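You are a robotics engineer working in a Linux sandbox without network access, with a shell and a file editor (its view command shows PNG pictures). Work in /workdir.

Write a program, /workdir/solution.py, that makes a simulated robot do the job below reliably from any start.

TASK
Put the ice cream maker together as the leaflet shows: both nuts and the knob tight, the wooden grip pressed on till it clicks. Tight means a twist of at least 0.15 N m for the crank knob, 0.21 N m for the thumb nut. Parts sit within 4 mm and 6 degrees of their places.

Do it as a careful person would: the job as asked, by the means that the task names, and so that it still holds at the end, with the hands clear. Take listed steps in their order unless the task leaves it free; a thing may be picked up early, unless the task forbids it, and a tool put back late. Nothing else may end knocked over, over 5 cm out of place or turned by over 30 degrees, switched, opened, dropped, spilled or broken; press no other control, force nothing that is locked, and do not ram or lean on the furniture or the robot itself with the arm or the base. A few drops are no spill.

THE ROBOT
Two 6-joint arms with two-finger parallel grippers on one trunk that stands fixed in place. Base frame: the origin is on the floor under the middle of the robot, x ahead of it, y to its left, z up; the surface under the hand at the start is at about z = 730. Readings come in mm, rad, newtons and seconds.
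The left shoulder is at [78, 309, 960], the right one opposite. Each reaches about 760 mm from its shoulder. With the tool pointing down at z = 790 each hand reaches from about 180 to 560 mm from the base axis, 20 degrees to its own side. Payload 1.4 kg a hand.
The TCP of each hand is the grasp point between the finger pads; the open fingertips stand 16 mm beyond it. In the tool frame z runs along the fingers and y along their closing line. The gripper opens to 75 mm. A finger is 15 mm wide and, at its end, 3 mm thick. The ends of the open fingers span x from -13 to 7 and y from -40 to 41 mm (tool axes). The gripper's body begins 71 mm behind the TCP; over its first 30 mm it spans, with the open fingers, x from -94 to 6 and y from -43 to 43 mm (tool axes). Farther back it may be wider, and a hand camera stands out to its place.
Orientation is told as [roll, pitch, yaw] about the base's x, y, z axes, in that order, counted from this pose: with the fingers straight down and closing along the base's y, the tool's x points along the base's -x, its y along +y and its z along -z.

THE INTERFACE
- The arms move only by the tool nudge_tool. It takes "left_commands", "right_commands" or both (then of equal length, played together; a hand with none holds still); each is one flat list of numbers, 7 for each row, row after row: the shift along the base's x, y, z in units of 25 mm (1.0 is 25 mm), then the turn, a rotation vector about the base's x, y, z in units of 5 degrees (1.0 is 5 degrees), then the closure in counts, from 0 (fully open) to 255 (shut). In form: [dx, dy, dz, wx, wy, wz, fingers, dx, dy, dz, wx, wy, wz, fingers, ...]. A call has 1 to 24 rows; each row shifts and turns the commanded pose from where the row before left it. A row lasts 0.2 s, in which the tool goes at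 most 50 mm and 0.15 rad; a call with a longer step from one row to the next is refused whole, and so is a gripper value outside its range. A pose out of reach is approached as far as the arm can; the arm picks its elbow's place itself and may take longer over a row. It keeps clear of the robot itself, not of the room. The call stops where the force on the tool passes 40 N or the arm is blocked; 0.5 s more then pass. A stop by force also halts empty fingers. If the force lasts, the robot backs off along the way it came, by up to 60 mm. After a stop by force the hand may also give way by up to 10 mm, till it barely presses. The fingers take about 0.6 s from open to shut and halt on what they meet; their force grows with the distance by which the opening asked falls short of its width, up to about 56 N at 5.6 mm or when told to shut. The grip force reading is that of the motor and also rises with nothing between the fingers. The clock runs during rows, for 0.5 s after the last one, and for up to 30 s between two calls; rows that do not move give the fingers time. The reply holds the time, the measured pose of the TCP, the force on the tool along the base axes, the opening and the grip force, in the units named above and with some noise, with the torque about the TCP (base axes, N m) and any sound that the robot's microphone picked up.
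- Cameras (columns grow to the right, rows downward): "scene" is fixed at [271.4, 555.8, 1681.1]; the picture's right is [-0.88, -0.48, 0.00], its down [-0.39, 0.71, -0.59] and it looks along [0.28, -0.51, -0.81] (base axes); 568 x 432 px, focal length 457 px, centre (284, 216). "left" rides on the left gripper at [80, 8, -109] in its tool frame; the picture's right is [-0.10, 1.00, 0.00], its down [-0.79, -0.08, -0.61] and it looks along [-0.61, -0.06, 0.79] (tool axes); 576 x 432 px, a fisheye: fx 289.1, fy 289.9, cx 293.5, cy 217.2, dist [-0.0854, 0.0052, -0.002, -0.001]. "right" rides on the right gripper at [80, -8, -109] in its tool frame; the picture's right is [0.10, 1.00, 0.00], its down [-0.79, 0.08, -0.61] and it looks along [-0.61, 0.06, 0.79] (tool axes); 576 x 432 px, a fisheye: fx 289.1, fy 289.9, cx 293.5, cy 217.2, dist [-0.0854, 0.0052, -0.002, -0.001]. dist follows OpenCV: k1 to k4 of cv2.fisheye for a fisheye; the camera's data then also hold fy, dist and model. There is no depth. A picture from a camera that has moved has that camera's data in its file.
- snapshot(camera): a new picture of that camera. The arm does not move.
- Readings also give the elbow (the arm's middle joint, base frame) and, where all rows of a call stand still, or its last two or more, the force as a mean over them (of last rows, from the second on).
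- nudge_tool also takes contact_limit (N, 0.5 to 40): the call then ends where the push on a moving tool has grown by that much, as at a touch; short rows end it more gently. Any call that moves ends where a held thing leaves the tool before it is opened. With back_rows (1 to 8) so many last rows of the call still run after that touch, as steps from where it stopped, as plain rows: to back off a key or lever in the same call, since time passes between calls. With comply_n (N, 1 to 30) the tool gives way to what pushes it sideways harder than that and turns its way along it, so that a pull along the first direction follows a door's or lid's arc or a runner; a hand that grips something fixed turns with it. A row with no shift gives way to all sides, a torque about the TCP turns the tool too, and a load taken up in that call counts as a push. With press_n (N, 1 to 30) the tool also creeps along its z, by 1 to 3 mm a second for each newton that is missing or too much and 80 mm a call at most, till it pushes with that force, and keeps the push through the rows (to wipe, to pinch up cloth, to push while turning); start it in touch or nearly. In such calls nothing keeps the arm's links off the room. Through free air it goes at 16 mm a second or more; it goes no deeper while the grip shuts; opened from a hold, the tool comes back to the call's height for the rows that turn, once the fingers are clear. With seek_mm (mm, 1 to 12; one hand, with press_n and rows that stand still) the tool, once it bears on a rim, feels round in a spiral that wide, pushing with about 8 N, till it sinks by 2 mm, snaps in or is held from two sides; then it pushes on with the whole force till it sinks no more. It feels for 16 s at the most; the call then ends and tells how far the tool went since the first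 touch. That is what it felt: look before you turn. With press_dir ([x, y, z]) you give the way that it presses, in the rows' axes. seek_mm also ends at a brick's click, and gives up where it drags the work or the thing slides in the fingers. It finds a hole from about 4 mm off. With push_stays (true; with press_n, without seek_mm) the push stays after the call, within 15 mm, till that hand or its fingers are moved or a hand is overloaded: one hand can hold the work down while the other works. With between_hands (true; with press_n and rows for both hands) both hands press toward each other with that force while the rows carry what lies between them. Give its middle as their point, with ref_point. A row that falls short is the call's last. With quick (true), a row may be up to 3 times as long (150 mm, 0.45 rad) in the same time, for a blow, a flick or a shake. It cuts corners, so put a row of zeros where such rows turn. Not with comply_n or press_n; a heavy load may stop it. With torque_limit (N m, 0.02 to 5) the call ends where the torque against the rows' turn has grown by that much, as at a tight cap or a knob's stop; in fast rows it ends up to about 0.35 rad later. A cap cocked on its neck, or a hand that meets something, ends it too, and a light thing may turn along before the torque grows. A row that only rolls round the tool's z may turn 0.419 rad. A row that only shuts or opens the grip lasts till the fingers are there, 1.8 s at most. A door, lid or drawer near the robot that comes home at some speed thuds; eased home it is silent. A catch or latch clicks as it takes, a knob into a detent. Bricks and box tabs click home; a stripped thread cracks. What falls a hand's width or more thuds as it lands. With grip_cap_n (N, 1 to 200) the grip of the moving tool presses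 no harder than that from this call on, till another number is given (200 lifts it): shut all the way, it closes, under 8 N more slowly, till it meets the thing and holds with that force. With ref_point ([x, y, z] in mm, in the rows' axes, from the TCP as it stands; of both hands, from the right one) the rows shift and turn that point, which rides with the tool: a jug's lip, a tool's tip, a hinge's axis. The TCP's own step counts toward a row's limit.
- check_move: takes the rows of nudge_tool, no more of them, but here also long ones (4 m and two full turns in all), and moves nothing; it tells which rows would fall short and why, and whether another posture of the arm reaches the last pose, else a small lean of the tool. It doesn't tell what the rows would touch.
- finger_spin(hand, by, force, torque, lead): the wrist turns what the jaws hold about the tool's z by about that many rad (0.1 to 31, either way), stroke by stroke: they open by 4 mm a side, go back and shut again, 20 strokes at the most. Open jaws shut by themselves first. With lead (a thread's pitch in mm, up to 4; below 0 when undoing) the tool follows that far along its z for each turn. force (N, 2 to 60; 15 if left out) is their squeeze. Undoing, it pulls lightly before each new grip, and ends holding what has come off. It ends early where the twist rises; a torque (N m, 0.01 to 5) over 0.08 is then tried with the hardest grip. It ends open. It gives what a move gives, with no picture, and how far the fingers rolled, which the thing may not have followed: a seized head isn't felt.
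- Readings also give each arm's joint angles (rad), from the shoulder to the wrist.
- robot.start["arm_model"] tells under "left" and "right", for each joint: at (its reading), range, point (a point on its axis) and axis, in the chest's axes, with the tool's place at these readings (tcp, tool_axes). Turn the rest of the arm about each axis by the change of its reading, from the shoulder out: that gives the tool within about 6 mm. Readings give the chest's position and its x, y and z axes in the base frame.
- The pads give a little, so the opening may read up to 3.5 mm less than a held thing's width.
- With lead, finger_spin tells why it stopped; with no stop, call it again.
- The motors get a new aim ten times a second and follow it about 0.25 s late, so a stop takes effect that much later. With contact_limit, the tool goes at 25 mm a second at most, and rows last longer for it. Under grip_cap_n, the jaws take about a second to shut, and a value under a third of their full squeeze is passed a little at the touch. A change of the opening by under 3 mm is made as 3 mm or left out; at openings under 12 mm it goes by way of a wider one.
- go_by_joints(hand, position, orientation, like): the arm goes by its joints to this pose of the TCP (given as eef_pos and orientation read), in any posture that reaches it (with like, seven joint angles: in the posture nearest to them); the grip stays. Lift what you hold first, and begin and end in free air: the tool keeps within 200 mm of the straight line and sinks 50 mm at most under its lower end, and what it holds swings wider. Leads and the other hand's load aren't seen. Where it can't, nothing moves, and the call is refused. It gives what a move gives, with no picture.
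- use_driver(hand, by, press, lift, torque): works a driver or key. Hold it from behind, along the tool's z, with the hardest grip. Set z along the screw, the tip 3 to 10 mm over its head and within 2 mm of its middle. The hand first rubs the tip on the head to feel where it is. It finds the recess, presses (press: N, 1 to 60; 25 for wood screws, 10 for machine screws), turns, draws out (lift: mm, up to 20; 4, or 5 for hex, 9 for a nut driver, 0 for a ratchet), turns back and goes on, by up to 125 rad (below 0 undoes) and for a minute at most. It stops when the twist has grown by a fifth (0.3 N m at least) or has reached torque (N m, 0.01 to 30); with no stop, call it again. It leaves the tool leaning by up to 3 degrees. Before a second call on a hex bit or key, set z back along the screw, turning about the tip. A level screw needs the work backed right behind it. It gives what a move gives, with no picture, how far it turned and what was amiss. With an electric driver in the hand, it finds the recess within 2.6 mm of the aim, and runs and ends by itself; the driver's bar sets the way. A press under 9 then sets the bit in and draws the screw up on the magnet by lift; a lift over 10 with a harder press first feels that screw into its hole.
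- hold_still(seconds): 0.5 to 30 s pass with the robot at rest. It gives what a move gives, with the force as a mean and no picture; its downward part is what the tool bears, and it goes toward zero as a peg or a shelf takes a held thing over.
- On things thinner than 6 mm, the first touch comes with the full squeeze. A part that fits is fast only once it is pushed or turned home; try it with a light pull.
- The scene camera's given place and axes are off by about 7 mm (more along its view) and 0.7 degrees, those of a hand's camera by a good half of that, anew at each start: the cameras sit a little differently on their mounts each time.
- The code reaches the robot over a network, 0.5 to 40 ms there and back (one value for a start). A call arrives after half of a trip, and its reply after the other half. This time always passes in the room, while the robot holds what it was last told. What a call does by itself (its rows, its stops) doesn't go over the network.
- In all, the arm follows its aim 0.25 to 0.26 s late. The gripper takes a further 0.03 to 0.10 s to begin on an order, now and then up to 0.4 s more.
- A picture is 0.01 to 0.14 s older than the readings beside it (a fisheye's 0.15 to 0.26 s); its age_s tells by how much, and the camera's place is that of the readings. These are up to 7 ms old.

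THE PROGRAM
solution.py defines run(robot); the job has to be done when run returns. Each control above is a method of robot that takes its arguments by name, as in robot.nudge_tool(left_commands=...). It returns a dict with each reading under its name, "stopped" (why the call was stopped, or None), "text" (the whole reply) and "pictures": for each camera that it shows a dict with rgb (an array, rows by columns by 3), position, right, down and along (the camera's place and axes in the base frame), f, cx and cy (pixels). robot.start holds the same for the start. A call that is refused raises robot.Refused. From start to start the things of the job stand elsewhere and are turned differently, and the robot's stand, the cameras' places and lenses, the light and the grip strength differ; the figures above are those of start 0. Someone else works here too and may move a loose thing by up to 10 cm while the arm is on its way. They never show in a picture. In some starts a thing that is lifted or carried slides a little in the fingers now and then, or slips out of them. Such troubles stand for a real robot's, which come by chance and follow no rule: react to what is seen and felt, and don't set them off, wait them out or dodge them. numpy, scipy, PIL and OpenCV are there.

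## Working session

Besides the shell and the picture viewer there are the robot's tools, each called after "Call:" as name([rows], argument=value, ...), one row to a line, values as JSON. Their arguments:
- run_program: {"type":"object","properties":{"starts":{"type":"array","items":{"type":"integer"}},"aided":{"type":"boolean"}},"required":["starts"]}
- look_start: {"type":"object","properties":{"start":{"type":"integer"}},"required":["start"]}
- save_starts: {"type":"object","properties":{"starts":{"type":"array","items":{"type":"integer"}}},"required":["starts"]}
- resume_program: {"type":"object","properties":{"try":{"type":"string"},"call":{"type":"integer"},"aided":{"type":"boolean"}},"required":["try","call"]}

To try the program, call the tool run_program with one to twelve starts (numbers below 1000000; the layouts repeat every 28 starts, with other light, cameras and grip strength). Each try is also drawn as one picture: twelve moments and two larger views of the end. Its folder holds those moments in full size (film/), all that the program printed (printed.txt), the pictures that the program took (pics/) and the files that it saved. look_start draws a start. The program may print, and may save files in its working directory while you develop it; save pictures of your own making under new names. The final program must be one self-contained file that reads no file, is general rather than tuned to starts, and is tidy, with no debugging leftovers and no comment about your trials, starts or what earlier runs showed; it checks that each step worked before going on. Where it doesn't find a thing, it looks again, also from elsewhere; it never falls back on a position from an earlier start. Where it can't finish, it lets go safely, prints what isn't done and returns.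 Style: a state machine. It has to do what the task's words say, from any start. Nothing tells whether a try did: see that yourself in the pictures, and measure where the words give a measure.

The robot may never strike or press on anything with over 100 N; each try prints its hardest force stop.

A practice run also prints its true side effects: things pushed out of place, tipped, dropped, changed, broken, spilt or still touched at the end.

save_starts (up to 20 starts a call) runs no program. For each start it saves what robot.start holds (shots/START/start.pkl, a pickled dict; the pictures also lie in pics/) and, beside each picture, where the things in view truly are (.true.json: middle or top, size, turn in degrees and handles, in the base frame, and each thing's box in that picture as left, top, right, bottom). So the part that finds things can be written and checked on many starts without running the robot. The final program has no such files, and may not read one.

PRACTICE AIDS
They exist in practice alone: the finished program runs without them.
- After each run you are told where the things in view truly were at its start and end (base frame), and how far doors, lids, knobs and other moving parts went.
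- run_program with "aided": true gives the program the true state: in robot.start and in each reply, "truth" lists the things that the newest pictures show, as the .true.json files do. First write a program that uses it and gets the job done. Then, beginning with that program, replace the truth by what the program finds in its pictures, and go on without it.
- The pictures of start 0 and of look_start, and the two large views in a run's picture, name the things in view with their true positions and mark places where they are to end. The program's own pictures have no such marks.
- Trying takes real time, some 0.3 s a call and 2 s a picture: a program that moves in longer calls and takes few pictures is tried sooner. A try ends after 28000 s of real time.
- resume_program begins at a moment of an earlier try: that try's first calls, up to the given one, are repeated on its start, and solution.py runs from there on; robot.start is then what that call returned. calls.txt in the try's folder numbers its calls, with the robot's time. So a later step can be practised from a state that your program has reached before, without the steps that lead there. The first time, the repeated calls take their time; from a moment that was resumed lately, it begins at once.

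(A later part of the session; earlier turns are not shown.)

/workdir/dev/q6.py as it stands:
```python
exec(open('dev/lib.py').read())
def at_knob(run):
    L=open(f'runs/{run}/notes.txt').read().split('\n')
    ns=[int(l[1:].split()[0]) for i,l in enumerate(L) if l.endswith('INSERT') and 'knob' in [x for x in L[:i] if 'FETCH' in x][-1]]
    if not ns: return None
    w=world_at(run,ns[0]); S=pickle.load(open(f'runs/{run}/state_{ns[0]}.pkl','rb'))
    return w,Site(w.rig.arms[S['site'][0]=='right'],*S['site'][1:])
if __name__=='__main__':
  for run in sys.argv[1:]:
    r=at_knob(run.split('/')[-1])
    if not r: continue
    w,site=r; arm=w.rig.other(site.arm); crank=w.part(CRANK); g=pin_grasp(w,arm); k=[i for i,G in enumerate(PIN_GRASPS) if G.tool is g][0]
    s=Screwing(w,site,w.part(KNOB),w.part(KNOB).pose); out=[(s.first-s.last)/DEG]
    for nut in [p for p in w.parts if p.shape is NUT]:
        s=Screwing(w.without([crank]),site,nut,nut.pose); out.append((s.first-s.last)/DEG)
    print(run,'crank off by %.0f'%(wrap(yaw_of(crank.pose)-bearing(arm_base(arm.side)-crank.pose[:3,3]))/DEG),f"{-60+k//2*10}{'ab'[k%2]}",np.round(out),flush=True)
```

```bash
cd /workdir && cat dev/src/60_arms.py dev/src/70_world.py
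```

```text
# -------------------------------------------------------------------- arms

ROW_SHIFT, ROW_TURN = 45.0, 0.14
STRAIGHT_ELBOW = np.arctan2(-FOREARM[0], FOREARM[2])
STIFFNESS = vec(80, 80, 80, 10, 10, 6.5) * 1000
FRICTION = vec(0.25, 0.8, 0.5, 0.55, 0.5, 0.3) * DEG
WRIST_DRAG = 0.05


class Arm:
    """One arm. Poses and joints are true ones; aim and motors are the motors' angles.

    Its aim leads the motors by the trim that it has learnt, and by what the weight of its load takes.
    """

    def __init__(self, rig, name, side):
        self.rig, self.name, self.side = rig, name, side
        self.offsets, self.mount = np.zeros(6), nominal_mount(side)
        self.closure, self.held_width, self.weight, self.trim = 0, 0.0, 0.0, np.zeros(6)
        self.leans = False
        self.take_readings()
        self.aim = self.motors

    def take_readings(self):
        """Takes the joint readings, made finer with the reading of the tool's pose."""
        q, position, angles, self.opening, self.force, self.torque = (
            np.array(self.rig.readings[f"{self.name}_{key}"], float) for key in
            ("joint angles", "eef_pos", "orientation", "gripper_width", "ft_force", "torque"))
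        q, self.opening = np.delete(q, 2), float(self.opening)
        T = pose(position, Rotation.from_euler("xyz", angles).as_matrix() @ FINGERS_DOWN)
        weights = vec(5, 5, 5, 1000, 1000, 1000)
        J = weights[:, None] * jacobian(self.side, q, position)
        miss = weights * np.concatenate(difference(T, forward(self.side, q)))
        self.motors = q + np.linalg.solve(J.T @ J + 1e6 * np.eye(6), J.T @ miss)

    @property
    def joints(self):
        q = self.motors + self.offsets
        return q + sag(self.side, q, self.motors - self.aim)

    @property
    def pose(self):
        return self.pose_at(self.joints)

    @property
    def is_empty(self):
        """Whether the fingers have shut on nothing."""
        return self.opening < 0.8

    def pose_at(self, q):
        return self.rig.stand @ forward(self.side, q)

    def leeway(self, q):
        """How far these angles are from the joints' ends and from a straight elbow."""
        motors = q - self.offsets
        return min(*motors - JOINT_LOW, *JOINT_HIGH - motors, motors[2] - STRAIGHT_ELBOW - 10 * DEG)

    def angles_for(self, T, leeway=0.0):
        """The joint angles for this pose of the tool, or None if it is out of reach."""
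        q = inverse_kinematics(self.side, inverse(self.rig.stand) @ T)
        return q if q is not None and self.leeway(q) >= leeway else None

    def within_reach(self, T, leeway=3 * DEG):
        """The tool's pose, leaning outward a little if the arm cannot reach it otherwise."""
        axis = unit(np.cross(T[:3, 3] - arm_base(self.side), UP))
        leaning = (moved(T, turn=axis * lean * DEG) for lean in range(0, 13, 2))
        return next((other for other in leaning if self.angles_for(other, leeway) is not None), T)

    def motors_for(self, goal):
        """The motors' angles for true joint angles or for a pose of the tool."""
        q = goal if goal.ndim == 1 else self.angles_for(goal)
        if q is None:
            raise Setback(f"a pose is out of the {self.name} arm's reach")
        return q - self.offsets - sag(self.side, q)

    def lifting(self, aims, force):
        """These aims, led so that the tool pulls upward with this force."""
        return [q + jacobian(self.side, q, forward(self.side, q)[:3, 3])[2] * force / STIFFNESS for q in aims]

    def rows(self, aims):
        poses = [forward(self.side, q) for q in (self.aim, *aims)]
        steps = [difference(b, a) for a, b in zip(poses, poses[1:])]
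        return [float(v) for shift, turn in steps for v in (*shift / 25, *turn / (5 * DEG), self.closure)]

    def send(self, aims, **options):
        """Takes the motors through these angles, one in each row. Returns whether a torque limit stopped them."""
        for start in range(0, len(aims), 24):
            batch = np.clip(aims[start:start + 24], JOINT_LOW + 0.005, JOINT_HIGH - 0.005)
            stopped = self.rig.call("nudge_tool", **{f"{self.name}_commands": self.rows(batch)}, **options)
            short = "out of reach" in self.rig.readings["text"] and np.any(batch != self.aim)
            self.aim = self.motors if stopped or short else batch[-1]
            leant, self.leans = self.leans, "leant on" in self.rig.readings["text"]
            if self.leans and not leant:
                raise Setback(f"the {self.name} arm has touched something")
            if stopped and "torque_limit" in options and "torque" in stopped:
                return True
            if stopped or short:
                raise Setback(f"the {self.name} arm did not get through ({stopped or 'out of reach'})")
        return False

    def paced(self, aims, speed):
        """Rows along a line through these angles that start and end gently."""
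        aims = np.array([self.aim, *aims])
        aims = np.vstack([aims[:1], *[np.linspace(a, b, 5)[1:] for a, b in zip(aims, aims[1:])]])
        poses = [forward(self.side, q) for q in aims]
        steps = [difference(b, a) for a, b in zip(poses, poses[1:])]
        spans = np.cumsum([0] + [max(length(s) / ROW_SHIFT, length(t) / ROW_TURN, 1e-6) for s, t in steps])
        count = int(spans[-1] / speed) + 3
        paces = np.minimum(np.minimum(np.arange(1, count + 1), np.arange(count, 0, -1)), 2.5)
        at = np.cumsum(paces) / paces.sum() * spans[-1]
        return list(np.column_stack([np.interp(at, spans, column) for column in aims.T]))

    def swing(self, *path, speed=1.0):
        """Goes by the joints through these true angles."""
        self.send(self.paced(self.lifting([self.motors_for(q) + self.trim for q in path], self.weight), speed))

    def aims_along(self, *poses):
        """Aims along straight lines of the tool, each ahead of its joint by the friction."""
        start = self.pose
        path, slack = [self.motors], self.motors - self.motors_for(self.joints)
        for a, b in zip((start, *poses), poses):
            shift, turn = difference(b, a)
            count = int(max(length(shift) / 8, length(turn) / 0.05)) + 1
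            path += [self.motors_for(between(a, b, k / count)) + slack for k in range(1, count + 1)]
        path = np.array(path)
        ahead = np.tanh((path[1:] - path[np.maximum(np.arange(len(path) - 1) - 1, 0)]) / (0.15 * DEG))
        return np.array(self.lifting(path[1:] + self.trim + FRICTION * ahead, self.weight))

    def glide(self, *poses, speed=0.25, lead=0.0):
        """Takes the tool along straight lines through these poses."""
        self.send(self.paced(self.aims_along(*poses) + lead, speed))

    def push(self, force):
        """Adds this force to what the tool bears on."""
        self.send(self.paced([self.aim + self.give(force)], 0.25))

    def relax(self, weight=0.0):
        """Stops pushing, and bears this weight only."""
        self.trim, self.weight = np.zeros(6), weight
        self.send(self.paced(self.lifting([self.motors], weight), 0.25))

    def settle(self, T, within, tries=4, speed=0.25):
        """Takes the tool to this pose through free air, and corrects till it is this near."""
        for _ in range(tries):
            self.glide(T, speed=speed)
            self.trim = np.clip(self.trim + 0.5 * (self.angles_for(T, -1) - self.joints), -4 * DEG, 4 * DEG)
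            shift, turn = difference(T, self.pose)
            if length(shift * (1, 1, 0.6)) < within and length(turn) < within * 0.7 * DEG:
                return

    def give(self, force=(0, 0, 0), torque=(0, 0, 0), at=None):
        """How far the aim has to lead the motors for this force and torque (N mm) at a point."""
        point = apply(inverse(self.rig.stand), self.pose[:3, 3] if at is None else at)
        return jacobian(self.side, self.joints, point).T @ np.r_[force, torque] / STIFFNESS

    def ask_width(self, width):
        """The fingers go to this width with the next rows."""
        self.closure = float(np.clip(255 * (1 - width / 75), 0, 255))

    def grip(self, width, force=200.0):
        """Opens to this width, or shuts with this force."""
        self.ask_width(width)
        self.send([self.aim] * 2, grip_cap_n=force)

    def look(self):
        self.rig.call("hold_still", seconds=0.5)
        shot = self.rig.robot.snapshot(camera=self.name)["pictures"][self.name]
        return Picture(shot["rgb"], Lens(shot), self.side, self.joints, self.opening,
                       self.pose, self.pose @ self.mount)


class Rig:
    """The robot with its newest readings. Its stand levels the base frame with the table."""

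    def __init__(self, robot):
        self.robot, self.readings, self.stand, self.heard = robot, robot.start, pose(), ""
        self.arms = [Arm(self, "left", 1), Arm(self, "right", -1)]

    def other(self, arm):
        return self.arms[arm is self.arms[0]]

    def call(self, control, **arguments):
        """Returns why the call was stopped, if it was. A stop sets the aim of a resting arm to its motors, too."""
        try:
            self.readings = getattr(self.robot, control)(**arguments)
        except self.robot.Refused as refusal:
            raise Setback(f"{control} was refused: {refusal}") from None
        for arm in self.arms:
            arm.aim = arm.motors if self.readings["stopped"] else arm.aim
            arm.take_readings()
        self.heard += str(self.readings.get("heard", ""))
        return self.readings["stopped"]

    def has_heard_click(self):
        return "click" in self.heard or "snap" in self.heard


# ------------------------------------------------------------------- world

@dataclass(eq=False)
class Part:
    """A part and its pose in the frame of its carrier: a hand, another part or none.

    It is unsure till a close look has shown which way up it lies. Its false_finds
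    are places at which such a look has not shown it. It is turned once it has been
    turned on its thread, till a tug takes it off. Its bad_holds have led to a setback.
    """
    shape: Shape
    local: np.ndarray
    carrier: object = None
    fitted: bool = False
    lost: bool = False
    unsure: bool = False
    turned: bool = False
    false_finds: list = field(default_factory=list)
    bad_holds: list = field(default_factory=list)

    @property
    def pose(self):
        return self.local if self.carrier is None else self.carrier.pose @ self.local

    def put(self, T, carrier):
        self.carrier = carrier
        self.local = T if carrier is None else inverse(carrier.pose) @ T

    @property
    def skin(self):
        return apply(self.pose, self.shape.mesh.skin(4))

    @property
    def middle(self):
        return apply(self.pose, self.shape.middle)

    @property
    def stance(self):
        return stance_of(self.shape, self.pose)

    @property
    def has_fallen(self):
        return self.stance is not self.shape


def balls(points, radius):
    return np.column_stack([points, np.full(len(points), radius)])


@lru_cache(None)
def hand_balls(opening):
    """The hand, its camera and its wrist as balls in the tool frame."""
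    return np.vstack([balls(fingers(opening).skin(6), 4), balls(PALM.skin(14), 10),
                      [(80, 0, -112, 30), (45, 0, -110, 25), (15, 0, -100, 25), (-44, 0, -166, 48)]])


def arm_balls(arm, q, on_hand):
    """The arm at these angles as balls, with the motor that stands out from its wrist and those that its hand bears."""
    T, points, axes = chain(arm.side, q)
    links = np.vstack([np.linspace(points[2], points[3], 5), points[3:5].mean(0)])
    motor = points[4] + arm.side * np.outer((45, 78), axes[4])
    centres = apply(arm.rig.stand, np.vstack([apply(T, on_hand[:, :3]), links, motor]))
    return np.column_stack([centres, np.r_[on_hand[:, 3], [48] * 6, [40] * 2]])


SHELL = unit(np.array([way for way in itertools.product((-1.0, 0, 1), repeat=3) if any(way)]))


def skin_of(body):
    """Points on the surface of these balls."""
    big = body[body[:, 3] > 10]
    return np.vstack([body[:, :3], (big[:, None, :3] + big[:, None, 3:] * SHELL).reshape(-1, 3)])


def arm_skin(arm, q):
    upper_arm = balls(apply(arm.rig.stand, np.linspace(*chain(arm.side, q)[1][1:3], 5)), 48)
    return skin_of(np.vstack([upper_arm, arm_balls(arm, q, hand_balls(round(arm.opening)))]))


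class Space:
    """The room that one arm has to move in, with its fingers and its load."""

    def __init__(self, arm, points, opening, load=None):
        self.arm, self.tree = arm, cKDTree(points, balanced_tree=False)
        self.on_hand = hand_balls(round(opening))
        if load is not None:
            self.on_hand = np.vstack([self.on_hand, balls(apply(load.local, load.shape.mesh.skin(9)), 4)])

    def clearance(self, q):
        """The gap to the nearest thing. Fingers and load may come down to the table.

        The robot keeps clear of its own body by what its motors read, so that gap counts too.
        """
        arm = self.arm
        body = arm_balls(arm, q, self.on_hand)
        gaps = body[:, 2] - TABLE
        gaps[(body[:, 3] < 5) & (gaps > 2)] += 20
        to_body = body_gaps(apply(inverse(arm.rig.stand), body[:, :3]))
        if (to_body - body[:, 3]).min() < 60:
            as_read = arm_balls(arm, arm.motors_for(q), self.on_hand)[:, :3]
            to_body = np.minimum(to_body + 5, body_gaps(apply(inverse(arm.rig.stand), as_read)))
        gaps = np.minimum(gaps, to_body)
        for chosen, reach in ((body[:, 3] <= 10, 42), (body[:, 3] > 10, 80)):
            distances = self.tree.query(body[chosen, :3], distance_upper_bound=reach)[0]
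            gaps[chosen] = np.minimum(gaps[chosen], distances)
        return min((gaps - body[:, 3]).min(), 32)

    def station(self, choices):
        """Of these rows of tool poses, the one that suits the arm best: its cost and its index.

        The hand may not lie along the elbow's axis, where the wrist loses a way to turn.
        """
        ranked, best = [], (np.inf, None)
        for index, poses in enumerate(choices):
            angles = list(itertools.takewhile(lambda q: q is not None, (
                self.arm.angles_for(T, 2 * DEG) for T in poses)))
            if len(angles) == len(poses) and all(np.sin(q[4]) > 0.26 for q in angles):
                tight = max(0, 1 - min(map(self.arm.leeway, angles)) / (14 * DEG))
                ranked.append((2 * tight ** 2 + 0.2 * angles[0][5] ** 2, index, angles))
        for cost, index, angles in sorted(ranked):
            if cost >= best[0]:
                break
            gap = min(map(self.clearance, angles))
            if gap > 0:
                best = min(best, (cost + 3 * max(0, 1 - gap / 15) ** 2, index))
        return best

    def lowest(self, q):
        return apply(self.arm.pose_at(q), self.on_hand[:, :3])[:, 2].min()

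    def vias(self, start, goal, count=160):
        """Joint angles strewn above and around the direct way."""
        arm, chance = self.arm, np.random.default_rng(0)
        low, high = sorted(arm.pose_at(q)[2, 3] for q in (start, goal))
        for size in np.linspace(0, 1, count) ** 1.5:
            T = arm.pose_at(start + np.clip(chance.uniform(-0.5, 1.5), 0, 1) * (goal - start))
            shift = chance.normal(0, 130 * size, 3)
            shift[2] = chance.uniform(low, max(high + 60, TABLE + 400)) - T[2, 3]
            via = arm.angles_for(arm.within_reach(moved(T, shift)))
            if via is not None:
                yield via

    def path(self, goal, dread):
        """The joint angles that lead to the goal at the least cost, clear of everything.

        The cost is the way's length, weighted by the function dread of the tool's place.
        The gap to other things may be narrow at the two ends only.
        """
        ends, vias = [self.arm.joints, goal], list(self.vias(self.arm.joints, goal))
        places, gaps = np.array([self.arm.pose_at(q)[:3, 3] for q in ends]), vec(*map(self.clearance, ends))
        floor = min(TABLE + 40, *[self.lowest(q) - 3 for q in ends])

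        def is_free(q):
            needed = min(margin, *gaps - 3 + margin / 120 * length(places - self.arm.pose_at(q)[:3, 3]))
            return self.clearance(q) >= needed and self.lowest(q) > floor

        @lru_cache(None)
        def is_open(a, b, margin):
            count = int(spans[a, b] / 20) + 1
            shares = (np.random.default_rng(0).permutation(count) + 0.5) / count
            return all(is_free(nodes[a] + share * (nodes[b] - nodes[a])) for share in shares)

        for margin in (24, 15, 7):
            nodes = np.array([*ends, *filter(is_free, vias)])
            spans = abs(nodes[:, None] - nodes) @ vec(500, 500, 450, 280, 200, 130)
            points = np.array([self.arm.pose_at(q)[:3, 3] for q in nodes])
            dreads = sum(dread(points[:, None] * share + points * (1 - share)) for share in (0.2, 0.5, 0.8))
            costs = (80 + spans) * dreads
            for _ in range(1500):
                before, route = dijkstra(costs, indices=1, return_predecessors=True)[1], [0]
                while route[-1] > 1 or route == [0]:
                    route.append(before[route[-1]])
                if route[-1] < 0:
                    break
                shut = next((leg for leg in zip(route, route[1:]) if not is_open(*sorted(leg), margin)), None)
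                if shut is None:
                    return nodes[route[1:]]
                costs[shut] = costs[shut[::-1]] = np.inf
        raise Setback(f"the {self.arm.name} arm finds no free way")


class World:
    """What is known of the table, the parts and the other things in the room."""

    def __init__(self, rig):
        self.rig, self.parts = rig, []
        self.table, self.clutter = None, np.zeros((0, 3))

    def part(self, shape):
        return next(part for part in self.parts if part.shape is shape)

    def load_of(self, arm):
        return next((part for part in self.parts if part.carrier is arm), None)

    def scenery(self, *but):
        gone = [*but, *(self.assembly() if self.part(TUB).lost else [])]
        return [(part.shape.mesh, part.pose) for part in self.parts if part not in gone and not part.lost]

    def loose(self):
        return [part for part in self.parts if part.carrier is None and part.shape is not TUB]

    def assembly(self):
        return [part for part in self.parts if part.carrier is self.part(TUB) or part.shape is TUB]

    def without(self, parts):
        """The world as it would be without these parts."""
        world, parts = copy(self), list(parts)
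        world.parts = [part for part in self.parts if part not in parts]
        return world

    def obstacles(self, *but):
        points = [part.skin for part in self.parts if part not in but]
        return np.vstack([*points, skin_of(balls(self.clutter, 35))])

    def space(self, arm, opening, but=(), more=()):
        """The room for this arm and its load among the things, and among more points."""
        load = self.load_of(arm)
        return Space(arm, np.vstack([self.obstacles(load, *but), *more]), opening, None if load in but else load)

    def on_table(self, points):
        """How far these points lie within the table's edge."""
        inside = TABLE_TOP.mesh.vertices.max(0) - abs(apply(inverse(self.table), points))
        return inside[..., :2].min(-1)

    def peril(self, points):
        """How bad it would be to lose a thing at these points: worse from high up and near the table's edge."""
        return 1 + (points[..., 2] - TABLE) / 40 * np.interp(self.on_table(points), (0, 200), (3, 1))

    def level(self, plane, pictures):
        """Changes the base frame so that this pose's plane becomes the table top."""
        change = upright((*plane[:2, 3], TABLE), yaw_of(plane)) @ inverse(plane)
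        self.rig.stand = change @ self.rig.stand
        self.table, self.clutter = change @ self.table, apply(change, self.clutter)
        for picture in pictures:
            picture.tool, picture.camera = change @ picture.tool, change @ picture.camera
        for part in self.parts:
            part.local = change @ part.local

    def find_table(self, pictures):
        _, T = next(Overview(pictures, [], (-150, -900), (1400, 1100), 8).candidates(TABLE_TOP, 1))
        result = fit(TABLE_TOP.mesh, T, spread(6, 6, 1, 0.7), pictures)
        if result.support < 0.25:
            raise Setback("the table is not found")
        self.table = result.pose
        self.level(self.table, pictures)

    def miss_parts(self, pictures):
        """Notes which things on the table are no longer where they were."""
        for part in self.parts:
            if part.carrier is None and not part.lost:
                scenery = self.scenery(part)
                views = views_of(part.shape, part.pose, pictures, scenery, 6)
                result = fit(part.shape.mesh, part.pose, spread(3, 2, 0.3, 3), views, scenery)
                part.lost = len(views) > 2 and result.support < 0.25

    def find_parts(self, pictures, after_fall=False):
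        """Seeks the lost parts on the table."""
        corners = apply(self.table, TABLE_TOP.mesh.vertices)[:, :2]
        overview = Overview(pictures, self.scenery(), np.maximum(corners.min(0), (100, -750)),
                            np.minimum(corners.max(0), (950, 850)))
        for part in filter(lambda part: part.lost, self.parts):
            shape, taken = part.shape, [T[:3, 3] for _, T in self.scenery()] + part.false_finds
            T = overview.find(shape.stances if after_fall else [shape], self.scenery(), taken)
            if T is not None and shape is TUB:
                T = max(turns(T, TUB.period), key=lambda T: T[:3, 0] @ part.pose[:3, 0])
            if T is not None:
                part.put(T, None)
                part.lost, part.unsure = False, after_fall and bool(shape.falls)

    def level_on_parts(self, pictures):
        """Takes the plane that the parts stand on for the table top."""
        found = [part for part in self.parts if not part.lost]
        feet = np.array([(part.pose @ inverse(part.shape.rest))[:3, 3] for part in found])
        middle = feet.mean(0)
        level, height = (feet - middle)[:, :2], (feet - middle)[:, 2]
        slope = np.linalg.solve(level.T @ level + 200 ** 2 * np.eye(2), level.T @ height)
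        self.level(pose(middle, rot((slope[1], -slope[0], 0))), pictures)
        over = self.clutter[(self.clutter[:, 2] > TABLE + 15) & (length(self.clutter - middle) < 1200)]
        self.clutter = over[cKDTree(np.vstack([part.skin for part in found])).query(over)[0] > 25]
```

```bash
cd /workdir && cat dev/src/75_plans.py; cat dev/q6.py; cat dev/lib.py; cat dev/wrap.py; ls runs | tail -20
```

```text
# ------------------------------------------------------------------- plans

@dataclass
class Transfer:
    """An arm takes a part with the tool at pick, and lets go of it with the tool at drop."""
    part: Part
    arm: Arm
    grasp: Grasp
    pick: np.ndarray
    drop: np.ndarray
    seats: bool = False

    def __post_init__(self):
        self.end = self.drop @ inverse(self.pick) @ self.part.pose


@dataclass
class Site:
    """A pose of the tub at which the arm can screw on the nuts and the knob."""
    arm: Arm
    pose: np.ndarray
    reached: bool = False


def seats_of(world, part, site):
    """The places where the part belongs. The crank is to point at the hand that will hold it."""
    handling = HANDLING[part.shape]
    host = world.part(handling.host).pose
    if part.shape is NUT:
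        seats = [levelled(turned @ pose(handling.seat)) for turned in turns(host, np.pi)]
        others = [other for other in world.assembly() if other.shape is NUT and other is not part]
        return [seat for seat in seats if all(apart(seat, other.pose) > 50 for other in others)]
    seat = levelled(host @ pose(handling.seat))
    if part.shape is CRANK:
        wanted = bearing(arm_base(-site.arm.side) - seat[:3, 3])
        return [upright(seat[:3, 3], wanted + wrap(yaw_of(seat) - wanted, handling.seat_period))]
    return [seat]


def table_stations(arm, handling, tool):
    return [above(tool, handling.lift), above(tool, 4)]


def seat_stations(arm, handling, tool):
    return [raised(tool, handling.travel + 4), raised(tool, handling.stop + 4),
            arm.within_reach(raised(tool, handling.travel + 25))]


def holds(world, part, poses, stations, among, narrower=0):
    """For each (arm, grasp) that suits the part in one of these poses: the cost and the tool's pose."""
    handling, found = HANDLING[part.shape], {}
    space = lru_cache(None)(lambda arm, opening: world.space(arm, opening, but=[part]))
    for arm, grasp in among:
        tools = [T @ grasp.tool for T in poses]
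        tools = [tool for tool in tools if arm.angles_for(tool) is not None]
        if tools:
            choices = [stations(arm, handling, tool) for tool in tools]
            cost, index = space(arm, grasp.opening - narrower).station(choices)
            if index is not None:
                found[arm, grasp] = cost + grasp.cost + part.bad_holds.count((arm, grasp)) / 2, tools[index]
    return found


def picks_at(world, part, T, among=None):
    handling = HANDLING[part.shape]
    among = itertools.product(world.rig.arms, handling.grasps) if among is None else among
    return holds(world, part, turns(T, handling.grasp_period), table_stations, among)


def seating_holds(part, site, arms):
    handling = HANDLING[part.shape]
    if handling.twist:
        return [(site.arm, handling.grasps[0])]
    return [(arm, grasp) for arm in arms for grasp in handling.grasps if not grasp.spare]


def seatings(world, part, site):
    """The holds with which the part can be set in its place. The site itself is chosen to suit the threaded parts."""
    handling, seats = HANDLING[part.shape], seats_of(world, part, site)
    among = seating_holds(part, site, world.rig.arms)
    if handling.twist:
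        seat = upright(seats[0][:3, 3], bearing(seats[0][:3, 3] - arm_base(site.arm.side)))
        return {(arm, grasp): (0, seat @ grasp.tool) for arm, grasp in among}
    period = 2 * np.pi if part.shape is CRANK else handling.seat_period
    poses = [turned for seat in seats for turned in turns(seat, period)]
    return holds(world, part, poses, seat_stations, among, narrower=16)


def cheapest(part, picks, drops, seats=False):
    key = min((key for key in picks if key in drops), key=lambda key: picks[key][0] + drops[key][0], default=None)
    return key and Transfer(part, *key, picks[key][1], drops[key][1], seats)


def intrudes(points, zone, margin=28):
    """Whether a thing with these points comes near the zone."""
    return np.isfinite(zone.query(points, distance_upper_bound=margin)[0]).any(-1)


APRON = Mesh(lathe((145, 0), (145, 10)))


def tubs_way(world, site):
    """The zone that the tub passes on its way to the site, with room for the hands there and behind it."""
    way = [between(world.part(TUB).pose, site.pose, share) for share in np.linspace(0, 1, 12)]
    aprons = [apply(T, APRON.skin(20)) for T in (site.pose, pose((100, site.pose[1, 3], TABLE)))]
    return cKDTree(np.vstack([*aprons, *[apply(T, TUB.mesh.skin(20)) for T in way]]))


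def free_spots(world, part, shape, zone, arms):
    """Poses of the part, resting as this shape, on free table outside the zone and near these arms. Handiest first."""
    period = HANDLING[part.shape].grasp_period if abs(shape.rest[2, 2]) > 0.99 else 2 * np.pi
    yaws = np.arange(0, period - 0.01, 30 * DEG) if period else [yaw_of(part.pose)]
    spots = np.array([lying(shape, upright((x, y, 0), yaw))
                      for x in range(140, 680, 20) for y in range(-760, 761, 20) for yaw in yaws])
    radii = np.array([length(spots[:, :2, 3] - arm_base(arm.side)[:2]) for arm in arms]).min(0)
    keep = (radii > 200) & (radii < 680) & (world.on_table(spots[:, :3, 3]) > 35)
    keep &= body_gaps(spots[:, :3, 3] + 90 * UP) > 50
    spots, radii = spots[keep], radii[keep]
    skin = shape.mesh.skin(12)
    points = skin[::len(skin) // 60 + 1] @ spots[:, :3, :3].transpose(0, 2, 1) + spots[:, None, :3, 3]
    gaps = cKDTree(world.obstacles(part)[::3, :2]).query(points[..., :2], distance_upper_bound=70)[0].min(1)
    edges = world.on_table(points).min(1)
    costs = (length(spots[:, :2, 3] - part.pose[:2, 3]) / 300 + np.maximum(radii - 400, 0) / 80
             + np.maximum(70 - gaps, 0) / 20 + np.maximum(70 - edges, 0) / 40)
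    keep = (gaps > 28) & (edges > 20) & ~intrudes(points, zone, 50)
    return spots[keep][costs[keep].argsort()]


def plan_moving(world, part, zone, picks, wanted, stance=None):
    """The transfer by one of the picks to a free spot outside the zone, and a wanted pick from there."""
    period = HANDLING[part.shape].grasp_period or 45 * DEG

    def reaching(keys, spot):
        return [(arm, grasp) for arm, grasp in keys
                if any(arm.angles_for(turned @ grasp.tool, 2 * DEG) is not None for turned in turns(spot, period))]

    arms = {arm for arm, _ in wanted}
    spots = free_spots(world, part, stance or part.stance, zone, arms) if picks and wanted else []
    tried = (spot for spot in spots[:4000] if reaching(wanted, spot) and reaching(picks, spot))
    for spot in itertools.islice(tried, 150):
        drops = picks_at(world, part, spot, picks)
        onward = drops and picks_at(world, part, spot, wanted)
        if onward:
            return [cheapest(part, picks, drops), cheapest(part, onward, onward)]
    return None


def plan_righting(world, part, zone):
    """The transfer that tips a fallen part towards upright, if need be after one to a better place."""
    tipping, plain = (list(itertools.product(world.rig.arms, grasps_across(part.shape, part.stance, leans)))
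                      for leans in (TIPPING_LEANS, PLAIN_LEANS))
    tipped = part.shape.turned(rot_y(-HANDLING[part.shape].tipping) @ part.stance.rest[:3, :3])
    tips = picks_at(world, part, part.pose, tipping)
    return (plan_moving(world, part, zone, tips, tips, tipped)
            or plan_moving(world, part, zone, picks_at(world, part, part.pose, plain + tipping), tipping))


def plan_putting_down(world, part):
    """The transfer of a held part to a free spot nearby, or just over one if the fingers stand out below it.

    If it cannot be stood on the table as it is held, it is laid down as it hangs.
    """
    hold = part.carrier, Grasp(inverse(part.local), part.carrier.opening)
    hanging = part.shape.turned(tool_axes(0, 15 * DEG) @ part.local[:3, :3])
    for stance, height in [*itertools.product(part.shape.stances, (0, 7)), (hanging, 0), (hanging, 15)]:
        for spot in free_spots(world, part, stance, cKDTree(world.part(TUB).skin), hold[:1])[:300]:
            for _, drop in picks_at(world, part, raised(spot, height), [hold]).values():
                return Transfer(part, *hold, part.carrier.pose, drop)
    return None


def first_step(world, site, part, plan, zone, patience=2):
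    """The first transfer of the plan for a part, or one that takes a hindering part or the tub out of its way."""
    transfers = plan(world)
    if transfers or not patience:
        return transfers and transfers[0]
    transfers = plan(world.without(other for other in world.loose() if other is not part))
    if not transfers:
        return plan_making_room(world, part)
    needed = [skin_of(arm_balls(step.arm, step.arm.angles_for(tool), hand_balls(round(step.grasp.opening))))
              for step in transfers for tool in (step.pick, step.drop)]
    needed = cKDTree(np.vstack([*needed, apply(transfers[0].end, part.shape.mesh.skin(12))]))
    hindering = [other for other in world.loose() if other is not part and intrudes(other.skin, needed)]
    return plan_clearing(world, site, hindering, cKDTree(np.vstack([zone.data, needed.data])), patience - 1)


def plan_clearing(world, site, parts, zone, patience=2):
    """A transfer towards taking these parts out of the zone, best to where they can be fitted from."""
    def plan(world):
        if part.has_fallen:
            return plan_righting(world, part, zone)
        picks = picks_at(world, part, part.pose)
        arms = world.rig.arms if part.shape in (CRANK, GRIP) else [site.arm]
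        return (plan_moving(world, part, zone, picks, seating_holds(part, site, arms))
                or plan_moving(world, part, zone, picks, picks))

    for depth, part in itertools.product(range(patience + 1), parts):
        transfer = first_step(world, site, part, plan, zone, depth)
        if transfer:
            return transfer
    return None


def plan_fitting(world, site, part):
    """The next transfer towards fitting the part."""
    def plan(world):
        if part.has_fallen:
            return plan_righting(world, part, zone)
        picks, drops = picks_at(world, part, part.pose), seatings(world, part, site)
        direct = cheapest(part, picks, drops, seats=True)
        return [direct] if direct else plan_moving(world, part, zone, picks, drops)

    zone = cKDTree(world.part(TUB).skin)
    return first_step(world, site, part, plan, zone)


def is_workable(world, site, leeway):
    """Whether the site's arm can turn the nuts and the knob there, and the other can reach the crank."""
    arm, centre = site.arm, site.pose[:3, 3]
    for x, height in ((0, 256), (STUD_X, 220), (-STUD_X, 220)):
        point = apply(site.pose, (x, 0, height))
        outward = bearing(point - arm_base(arm.side))
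        if any(arm.angles_for(pose(point, tool_axes(outward + roll * DEG)), leeway) is None for roll in (-50, 0, 50)):
            return False
    across = bearing(centre - arm_base(-arm.side))
    holder = pose(centre + 240 * UP - 45 * heading(across), tool_axes(across, np.pi / 2))
    return world.rig.other(arm).angles_for(holder, 5 * DEG + leeway) is not None


def site_as_it_stands(world):
    """The tub's present place as a site, or None if it will not do."""
    sites = [Site(arm, world.part(TUB).pose, reached=True) for arm in world.rig.arms]
    return next((site for site in sites
                 if is_workable(world, site, 2.5 * DEG) and world.on_table(site.pose[:3, 3]) > 55), None)


def choose_site(world):
    """The place for the tub that takes the least clearing, dragging and handing over."""
    tub, best = world.part(TUB).pose, (np.inf, None)
    skins = [part.skin[::5] for part in world.loose()]
    for arm, radius, angle in itertools.product(world.rig.arms, range(270, 350, 10), np.arange(-60, 61, 4) * DEG):
        centre = arm_base(arm.side) * (1, 1, 0) + TABLE * UP + radius * heading(angle)
        turn = wrap(angle + np.pi / 2 - yaw_of(tub), np.pi)
        site = Site(arm, upright(centre, yaw_of(tub) + turn))
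        if world.on_table(centre) < 78 or not is_workable(world, site, 5 * DEG):
            continue
        way = tubs_way(world, site)
        cost = (sum(intrudes(skin, way) for skin in skins) + 5 * intrudes(world.clutter, way)
                + apart(tub, site.pose) / 120 + max(0, 110 - world.on_table(centre)) / 40
                + apart(site.pose, pose(arm_base(-arm.side))) / 100)
        best = min(best, (cost, site), key=lambda choice: choice[0])
    if best[1] is None:
        raise Setback("no place is found for the tub")
    return best[1]


def plan_drag(world, end):
    """The hold on the tub's wall that takes it farthest towards this pose, in a list."""
    tub, best = world.part(TUB), (-np.inf, None)
    way = [between(tub.pose, end, share) for share in np.linspace(0, 1, 9)]
    for arm in world.rig.arms:
        at_tub = world.space(arm, TUB_GRASPS[0].opening)
        on_way = world.space(arm, TUB_GRASPS[0].width, but=world.assembly())
        for grasp in TUB_GRASPS:
            pick = tub.pose @ grasp.tool
            angles = list(itertools.takewhile(lambda q: q is not None, (
                arm.angles_for(T @ grasp.tool, 4 * DEG) for T in way)))
            leading = unit((pick - tub.pose)[:2, 3]) @ unit((end - tub.pose)[:2, 3])
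            bonus = 1.5 * leading - grasp.cost
            if len(angles) < 3 or len(angles) + bonus <= best[0]:
                continue
            count = len(list(itertools.takewhile(lambda q: on_way.clearance(q) > 20, angles)))
            merit = count + bonus - at_tub.station([[raised(pick, 50), pick]])[0] / 2
            if count >= 3 and merit > best[0]:
                best = merit, [Transfer(tub, arm, grasp, pick, way[count - 1] @ grasp.tool)]
    return best[1]


def plan_making_room(world, part):
    """A drag of the tub over free table, away from a part that lies too near it to be taken."""
    tub = world.part(TUB)
    if part is tub or not intrudes(part.skin, cKDTree(tub.skin), 110):
        return None
    centre = tub.pose[:3, 3]
    points = (world.obstacles(*world.assembly()) - centre) * (1, 1, 0)
    for reach, angle in itertools.product((100, 50), (0, 20, -20, 40, -40, 60, -60, 80, -80)):
        way = heading(bearing(centre - part.middle) + angle * DEG)
        gaps = length(points - np.clip(points @ way, 0, reach)[:, None] * way)
        if np.all(gaps > np.minimum(length(points) - 3, 125)) and world.on_table(centre + reach * way) > 75:
            for transfer in plan_drag(world, moved(tub.pose, reach * way)) or ():
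                return transfer
    return None


def plan_bringing_tub(world, site):
    """The next transfer towards having the tub at the site. Fallen parts are set up before it comes."""
    zone = tubs_way(world, site)
    in_the_way = [part for part in world.loose() if part.has_fallen or intrudes(part.skin, zone)]
    if in_the_way:
        return plan_clearing(world, site, in_the_way, zone)
    return first_step(world, site, world.part(TUB), lambda world: plan_drag(world, site.pose), zone)
< truncated lines 304-418 >
...r(y),(0,int((ry[1]-y)/res)+3),0,0.3,(0,0,255),1)
    return im
def sideview(pic,T,at,rx,rz,res,grid=10):
    e=apply(inverse(T),pic.eye)-vec(*at); u=unit(np.cross(UP,e)); return planeview(pic,T,at,u,UP,rx,rz,res,grid)
_BUSH=Mesh(lathe((15,0),(15,9),(7,9),(7,0),hollow=True))
def to_truth(P,truth):
    """moves the pictures of a dataset into the truth's frame (yaw and shift from bushing and can)"""
    A=[];B=[]
    for t in truth:
        m={'cream can':Mesh(lathe((50,0),(50,140),(48.5,140),(48.5,2))),'white bushing':_BUSH}.get(t['name'])
        if m is None: continue
        T=tpose(t); c=vec(*t['centre']); pics=sorted([p for p in P if p.sees(c[None],p.hand())[0]],key=lambda p:length(p.eye-c))[:12]
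        r=max((fit(m,moved(T,(dx,dy,-4)),spread(6,4),pics) for dx in (-12,0,12) for dy in (-14,0,14)),key=lambda r:r.support)
        A.append(r.pose[:3,3]); B.append(T[:3,3])
        if m is _BUSH: k=len(A)-1
    a=wrap(bearing(B[1]-B[0])-bearing(A[1]-A[0])); G=pose(B[k]-rot_z(a)@A[k],rot_z(a))
    return G
def in_truth(run):
    P,truth,res=survey(run) if run[:3]>'011' else old_dataset(run); f=glob.glob(f'/workdir/runs/{run}')[0]+'/G.pkl'
    if not os.path.exists(f): pickle.dump(to_truth(P,truth),open(f,'wb'))
    G=pickle.load(open(f,'rb'))
    for p in P: p.tool,p.camera=G@p.tool,G@p.camera
    return P,truth,G
class _Rb:
    Refused=RuntimeError
    def __init__(s,start): s.start=start; s.n=0
def world_at(run,n):
    d=sorted(glob.glob(f'/workdir/runs/{run}*'),key=len)[0]; R=pickle.load(open(d+'/rec.pkl','rb'))
    e=[l[3] for l in R['log'] if l[0]<=n and 'left_eef_pos' in l[3]][-1]
    w=World(Rig(_Rb(e))); g=dict(globals()); src=open('/workdir/dev/wrap.py').read(); g['_pickle']=pickle
    exec(src[src.index('def restore'):src.index('def _wrap_state')],g); g['restore'](w,f'{d}/state_{n}.pkl'); return w
SH={s.name:s for s in list(globals().values()) if isinstance(s,Shape)}
def pic_at(run,n):
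    P,R,d=load(run); k=[i for i,p in enumerate(P) if p.n>=n][0]; p=P[k]; p.e=R['pics'][k]; return p
def shot(run,n,names=None,over=True,**kw):
    """picture n with the fits made in it (or the believed poses of the named parts)"""
    p=pic_at(run,n); F={f[0]:f[2] for f in p.e['fits']}
    items=[(SH[a].mesh,T) for a,T in F.items() if not names or a in names]+[(SH[a].mesh,T) for a,_,_,T in p.e['parts'] if names and a in names and a not in F]
    if 'at' in kw:
        nm,pt=kw.pop('at'); T=F.get(nm,[T for a,_,_,T in p.e['parts'] if a==nm][0]); kw['centre']=p.project(apply(T,pt))
    return draw(p,items if over else [],label=f'{n}',**kw)
def replay(run,side='left',aim0=None):
    """motor angles, aims (by summing the rows), wrench for each call"""
    d=sorted(glob.glob(f'/workdir/runs/{run}*'),key=len)[0]; R=pickle.load(open(d+'/rec.pkl','rb')); out=[]; s=SIDE[side]; C=None if aim0 is None else forward(s,aim0)
    for n,name,kw,e in R['log']:
        if 'left_eef_pos' not in e: continue
        a=Rig(_Rb(e)).arms[side=='right']
        if name=='nudge_tool' and side+'_commands' in kw and C is not None:
            for r in np.reshape(kw[side+'_commands'],(-1,7)): C=moved(C,r[:3]*25,r[3:6]*5*DEG)
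        if C is None or e['stopped'] or 'press_n' in kw: C=forward(s,a.motors)
        out.append((n,name,a.motors,inverse_kinematics(s,C),np.r_[a.force,a.torque],e))
    return out
TRUE_NAME={'wooden tub':'tub','cream can':'can','dasher':'dasher','can lid':'lid','top frame':'top frame','thumb nut':'thumb nut','white bushing':'bushing','crank':'crank','crank knob':'knob','wooden grip':'wooden grip'}
def truths(s):
    th={}
    for k in (s%28,s%28+28):
        for f in glob.glob(f'/workdir/shots/{k}/pics/000_*.true.json'):
            for t in json.load(open(f))['things']:
                if not any(o['name']==t['name'] and length(vec(*o['centre'])-t['centre'])<15 for o in th.values()): th[len(th)]=t
    return list(th.values())
def topview(w,extra=(),scale=0.5,label=''):
    im=np.full((int(900*scale),int(1500*scale),3),255,np.uint8); px=lambda P:np.int32(np.c_[(850-P[:,1])*scale,(900-P[:,0])*scale])
    cv2.polylines(im,[px(apply(w.table,TABLE_TOP.mesh.vertices[4:8]))],True,(150,150,150))
    for p in w.parts:
        for u in px(p.skin[::3]): cv2.circle(im,tuple(u),0,(200,80,0))
    for u in px(w.clutter): cv2.circle(im,tuple(u),1,(0,160,0))
    for s in (1,-1):
        for r in (5,340,488): cv2.circle(im,tuple(px(arm_base(s)[None])[0]),int(r*scale),(200,200,200))
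    for shape,T in extra:
        for u in px(apply(T,shape.mesh.skin(4))[::3]): cv2.circle(im,tuple(u),0,(0,0,255))
    cv2.putText(im,label,(3,14),0,0.5,(0,0,0),1); return im
def srun(s): return [os.path.basename(d) for d in sorted(glob.glob(f'/workdir/runs/03[01]_start{s}')+glob.glob(f'/workdir/runs/029_start{s}'))][-1]
def states(run):
    d=sorted(glob.glob(f'/workdir/runs/{run}*'),key=len)[0]; return sorted(int(f.split('_')[-1][:-4]) for f in glob.glob(d+'/state_*.pkl'))
def load_range(run,lo,hi):
    d=sorted(glob.glob(f'/workdir/runs/{run}*'),key=len)[0]; R=pickle.load(open(d+'/rec.pkl','rb'))
    F=sorted((f for f in glob.glob(d+'/pics/*.png') if not os.path.basename(f).startswith('000')),key=lambda f:int(os.path.basename(f).split('_')[0]))
    F=F[len(F)-len(R['pics']):]; P=[]
    for e,f in zip(R['pics'],F):
        if not lo<=e['n']<=hi: continue
        rgb=cv2.imread(f)[:,:,::-1].copy(); p=Picture(rgb,Lens({**e['shot'],'rgb':rgb}),e['side'],e['joints'],e['opening'],e['tool'],e['camera']); p.n=e['n']; p.truth=e['truth']; p.e=e; P.append(p)
    return P


# ======== dev wrapper ========
import pickle as _pickle, time as _time, traceback as _tb, os as _os, builtins as _bi
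np.set_printoptions(precision=2, suppress=True, linewidth=200)
class Recorder:
    def __init__(s, robot):
        s._r = robot; s.start = robot.start; s.Refused = robot.Refused; s.n = 0; s.log = []; s.truth = None; s.pics = 0; s.wall = 0; s.t = 0
    def __getattr__(s, name):
        def call(**kw):
            s.n += 1; t0 = _time.time()
            r = getattr(s._r, name)(**kw); s.wall += _time.time() - t0
            e = {k: v for k, v in r.items() if k != 'pictures'}; s.t = r.get('time', s.t)
            if name == 'snapshot':
                s.pics += 1; s.truth = r.get('truth')
                e['shot'] = {k: v for k, v in r['pictures'][kw['camera']].items() if k != 'rgb'}
            else:
                e.pop('truth', None)
                odd = [l for l in r['text'].split('\n') if (l.split(':')[0] not in r or 'reach' in l or 'heard' in l) and 'joints allow' not in l and l.strip()]
                if odd: note('  TEXT', *odd)
            s.log.append((s.n, name, kw, e))
            return r
        return call
PICS = []; DEV = {}
def note(*a):
    R = DEV['R']; open('notes.txt', 'a').write(' '.join([f'[{R.n} {R.t:.0f}s]', *[f'{x:.2f}' if isinstance(x, (float, np.floating)) else str(x) for x in a]]) + '\n')
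def print(*a): note('PRINT', *a)
_look = Arm.look
def _parts(w):
    ix = lambda c: None if c is None else c.name if isinstance(c, Arm) else w.parts.index(c)
    return [(p.shape.name, p.local, ix(p.carrier), p.pose) for p in w.parts]
def _logged_look(self, *a, **k):
    p = _look(self, *a, **k); R = self.rig.robot
    p.n = R.n; p.truth = R.truth
    PICS.append(dict(n=R.n, k=R.pics, side=p.side, joints=p.joints, opening=p.opening, tool=p.tool, camera=p.camera, truth=R.truth, shot=R.log[-1][3]['shot'], parts=_parts(DEV['job'].world), fits=[]))
    return p
Arm.look = _logged_look
_fit = fit
def _name(mesh): return ([s.name for s in globals().values() if isinstance(s, Shape) and s.mesh is mesh] + ['tub'])[0]
def fit(mesh, prior, doubt, pictures, scenery=()):
    r = _fit(mesh, prior, doubt, pictures, scenery)
    if len(PICS) > DEV['survey'] and len(pictures) < 4: PICS[-1]['fits'].append((_name(mesh), prior, r.pose, r.support, r.count))
    return r
_sighting = sighting
def sighting(mesh, prior, doubt, picture, scenery, *a, **k):
    n = len(PICS[-1]['fits']); T = _sighting(mesh, prior, doubt, picture, scenery, *a, **k); F = PICS[-1]['fits'][n:]
    F = F[:1] + sorted(F[1:], key=lambda f: f[3])[-1:]
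    if T is not None: PICS[-1]['fits'].append((_name(mesh), prior, T, 0, 0))
    s, t = difference(F[-1][2] if T is None else T, prior)
    note('  see', _name(mesh), *['%.2f/%d' % f[3:] for f in F], s.round(1), (t / DEG).round(1), 'NONE' if T is None else ''); return T
_lower = lower
def lower(arm, way, height, push=4.0):
    n = DEV['R'].n; h0 = arm.pose[2, 3] - way(0)[2, 3]; left = _lower(arm, way, height, push); s, t = difference(arm.pose, way(left))
    note(' lower from %.1f to %.1f (%.1f) in' % (h0, left, height), DEV['R'].n - n, s[:2].round(1), (t / DEG).round(1)); return left
_roll = Screwing.roll
def _logged_roll(self, end, way=None, push=0.0, speed=1.0, **o):
    r = _roll(self, end, way, push, speed, **o); s, t = difference(self.arm.pose, (way or self.at)(self.angle))
    note('  roll %.0f at %.0f h %.1f Tz %.2f' % (end / DEG, self.angle / DEG, self.height, self.arm.torque[2]), s.round(1), 'w', self.arm.opening, 'STOP' if r else ''); return r
Screwing.roll = _logged_roll
def checkpoint(job, state):
    world, rig = job.world, job.rig; R = rig.robot
    if not R.log or R.log[-1][1] == 'snapshot': rig.call('hold_still', seconds=0.5)
    t = job.transfer; own = {k: v for k, v in job.__dict__.items() if k not in ('rig', 'world', 'site', 'transfer', 'part')}
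    S = dict(n=R.n, stand=rig.stand, table=world.table, clutter=world.clutter, parts=_parts(world), flags=[(p.fitted, p.lost, p.unsure, p.turned) for p in world.parts], state=state, own=_pickle.dumps(own) if _plain(own) else None,
             site=job.site and (job.site.arm.name, job.site.pose, job.site.reached), transfer=t and (world.parts.index(t.part), t.arm.name, (t.grasp.tool, t.grasp.width, t.grasp.cost), t.pick, t.drop, t.seats), ends=t and (None, t.end), part=job.part and world.parts.index(job.part),
             arms=[{k: v for k, v in a.__dict__.items() if k != 'rig'} for a in rig.arms])
    _pickle.dump(S, open(f'state_{R.n}.pkl', 'wb')); _pickle.dump(dict(log=R.log, pics=PICS), open('rec.pkl', 'wb'))
def _plain(x):
    try: _pickle.dumps(x); return True
    except Exception: return False
def restore(world, path, job=None):
    S = _pickle.load(open(path, 'rb')); rig = world.rig; rig.robot.n = S['n']; rig.stand = S['stand']; world.table = S['table']; world.clutter = S['clutter']
    for a, d in zip(rig.arms, S['arms']): a.__dict__.update(d); a.take_readings(); a.held_width = d.get('held_width', a.opening)
    shapes = {s.name: s for s in globals().values() if isinstance(s, Shape)}
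    world.parts = [Part(shapes[n], L) for n, L, c, _ in S['parts']]
    for p, (_, _, c, _) in zip(world.parts, S['parts']): p.carrier = None if c is None else world.parts[c] if isinstance(c, int) else rig.arms[c == 'right']
    for p, f in zip(world.parts, S.get('flags', [])): p.fitted, p.lost, p.unsure, p.turned = (*f, False, False)[:4]
    if job and S.get('site'): job.site = Site(rig.arms[S['site'][0] == 'right'], *S['site'][1:])
    if job and S.get('transfer'): t = S['transfer']; job.transfer = Transfer(world.parts[t[0]], rig.arms[t[1] == 'right'], Grasp(*t[2]), *t[3:]); job.transfer.end = S['ends'][1]; job.part = world.parts[S.get('part') or t[0]]
    if job and S.get('own'): job.__dict__.update(_pickle.loads(S['own']))
    return S.get('state', 'PLAN')
def _wrap_state(name):
    method = getattr(Job, name.lower())
    def wrapped(self):
        t = self.transfer
        if name != 'SURVEY' and (DEV['R'].log or name != DEV.get('first')): checkpoint(self, name)
        note(name, *(['%s %s lean %.0f' % (t.part.shape.name, t.arm.name, 180 - tilt_of(t.pick) / DEG), t.pick[:2, 3].round(), '->', t.drop[:2, 3].round()] if t and name in ('FETCH', 'DRAG') else []))
        if name == 'PLAN' and self.part and self.part.fitted: truth_rel(self.world, self.part)
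        if DEV.get('until') and DEV['until'](self, name): return State.END
        lost = [p for p in self.world.parts if p.lost]
        try:
            try: return method(self)
            finally:
                if name == 'SEARCH': truth_lost(lost)
                if name == 'INSPECT': truth_lost([self.part], 4)
        except Setback: note('  at', *[f'{f.name}:{f.lineno}' for f in _tb.extract_tb(_sys.exc_info()[2])[1:]]); raise
    setattr(Job, name.lower(), wrapped)
import sys as _sys
for _s in State:
    if _s is not State.END: _wrap_state(_s.name)
def run(robot):
    R = DEV['R'] = Recorder(robot); t0 = _time.time(); c0 = _time.process_time(); job = DEV['job'] = Job(R); DEV['survey'] = 20
    try:
        state = 'SURVEY'
        if robot.start['time'] > 1:
            state = DEV['first'] = restore(job.world, RESUME(robot.start), job); DEV['survey'] = 0
        job.run(State[DEV.get('force', state)])
    except Exception: _bi.print(_tb.format_exc()[-700:]); note(_tb.format_exc())
    _pickle.dump(dict(log=R.log, pics=PICS), open('rec.pkl', 'wb'))
    _bi.print('calls', R.n, 'wall %.0f cpu %.0f' % (_time.time() - t0, _time.process_time() - c0), 'fitted', sum(p.fitted for p in job.world.parts), *[l.split('PRINT')[1].strip()[:110] for l in open('notes.txt') if 'PRINT' in l][-5:])
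def RESUME(start):
    """the saved state whose joints are those of this moment"""
    import glob
    q = np.r_[np.delete(start['left_joint angles'], 2), np.delete(start['right_joint angles'], 2)]; best = (9, None)
    for f in sorted(glob.glob(f'/workdir/runs/{DEV.get("from", "")}*/state_*.pkl')):
        S = _pickle.load(open(f, 'rb')); d = abs(np.r_[S['arms'][0]['motors'], S['arms'][1]['motors']] - q).max()
        if d < best[0] + 1e-9: best = (d, f)
    note('RESUME', *best); return best[1]
TRUE = {'wooden tub': 100.5, 'cream can': 72.5, 'dasher': 112, 'can lid': 14, 'top frame': 14, 'thumb nut': 7, 'white bushing': 4.5, 'crank': 18, 'crank knob': 9.5, 'wooden grip': 26}
def truth_rel(world, part):
    tr = DEV['R'].truth or []; tub = [t for t in tr if t['name'] == 'wooden tub']
    if not tub: return
    T = upright((*tub[0]['centre'][:2], 730), tub[0]['yaw'] * DEG)
    for t in tr:
        c = apply(inverse(T), t['centre'])
        if t['name'] in TRUE and part.shape.name in t['name'] and length(c[:2]) < 130:
            note('   truth', t['name'], (c - (0, 0, TRUE[t['name']])).round(1), 'yaw', round(t['yaw'] - tub[0]['yaw'], 1), 'tilt', t.get('tilt'))

def truth_lost(lost, n=20):
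    for p in lost:
        T = {(t['name'], tuple(t['centre'])): t for e in PICS[-n:] for t in e['truth'] or [] if p.shape.name in t['name'] and t['name'] in TRUE}
        print('lost', p.shape.name, 'no' if p.lost else (p.middle.round(), round(tilt_of(p.pose) / DEG)), 'true', *[(t['centre'], t.get('tilt')) for t in T.values()])
057_start61
057_start62
057_start64
057_start66
057_start68
058_start61
059_start106
059_start107
059_start108
059_start109
059_start110
059_start111
060_start112
060_start113
060_start114
060_start115
060_start116
060_start117
060_start118
060_start119
```

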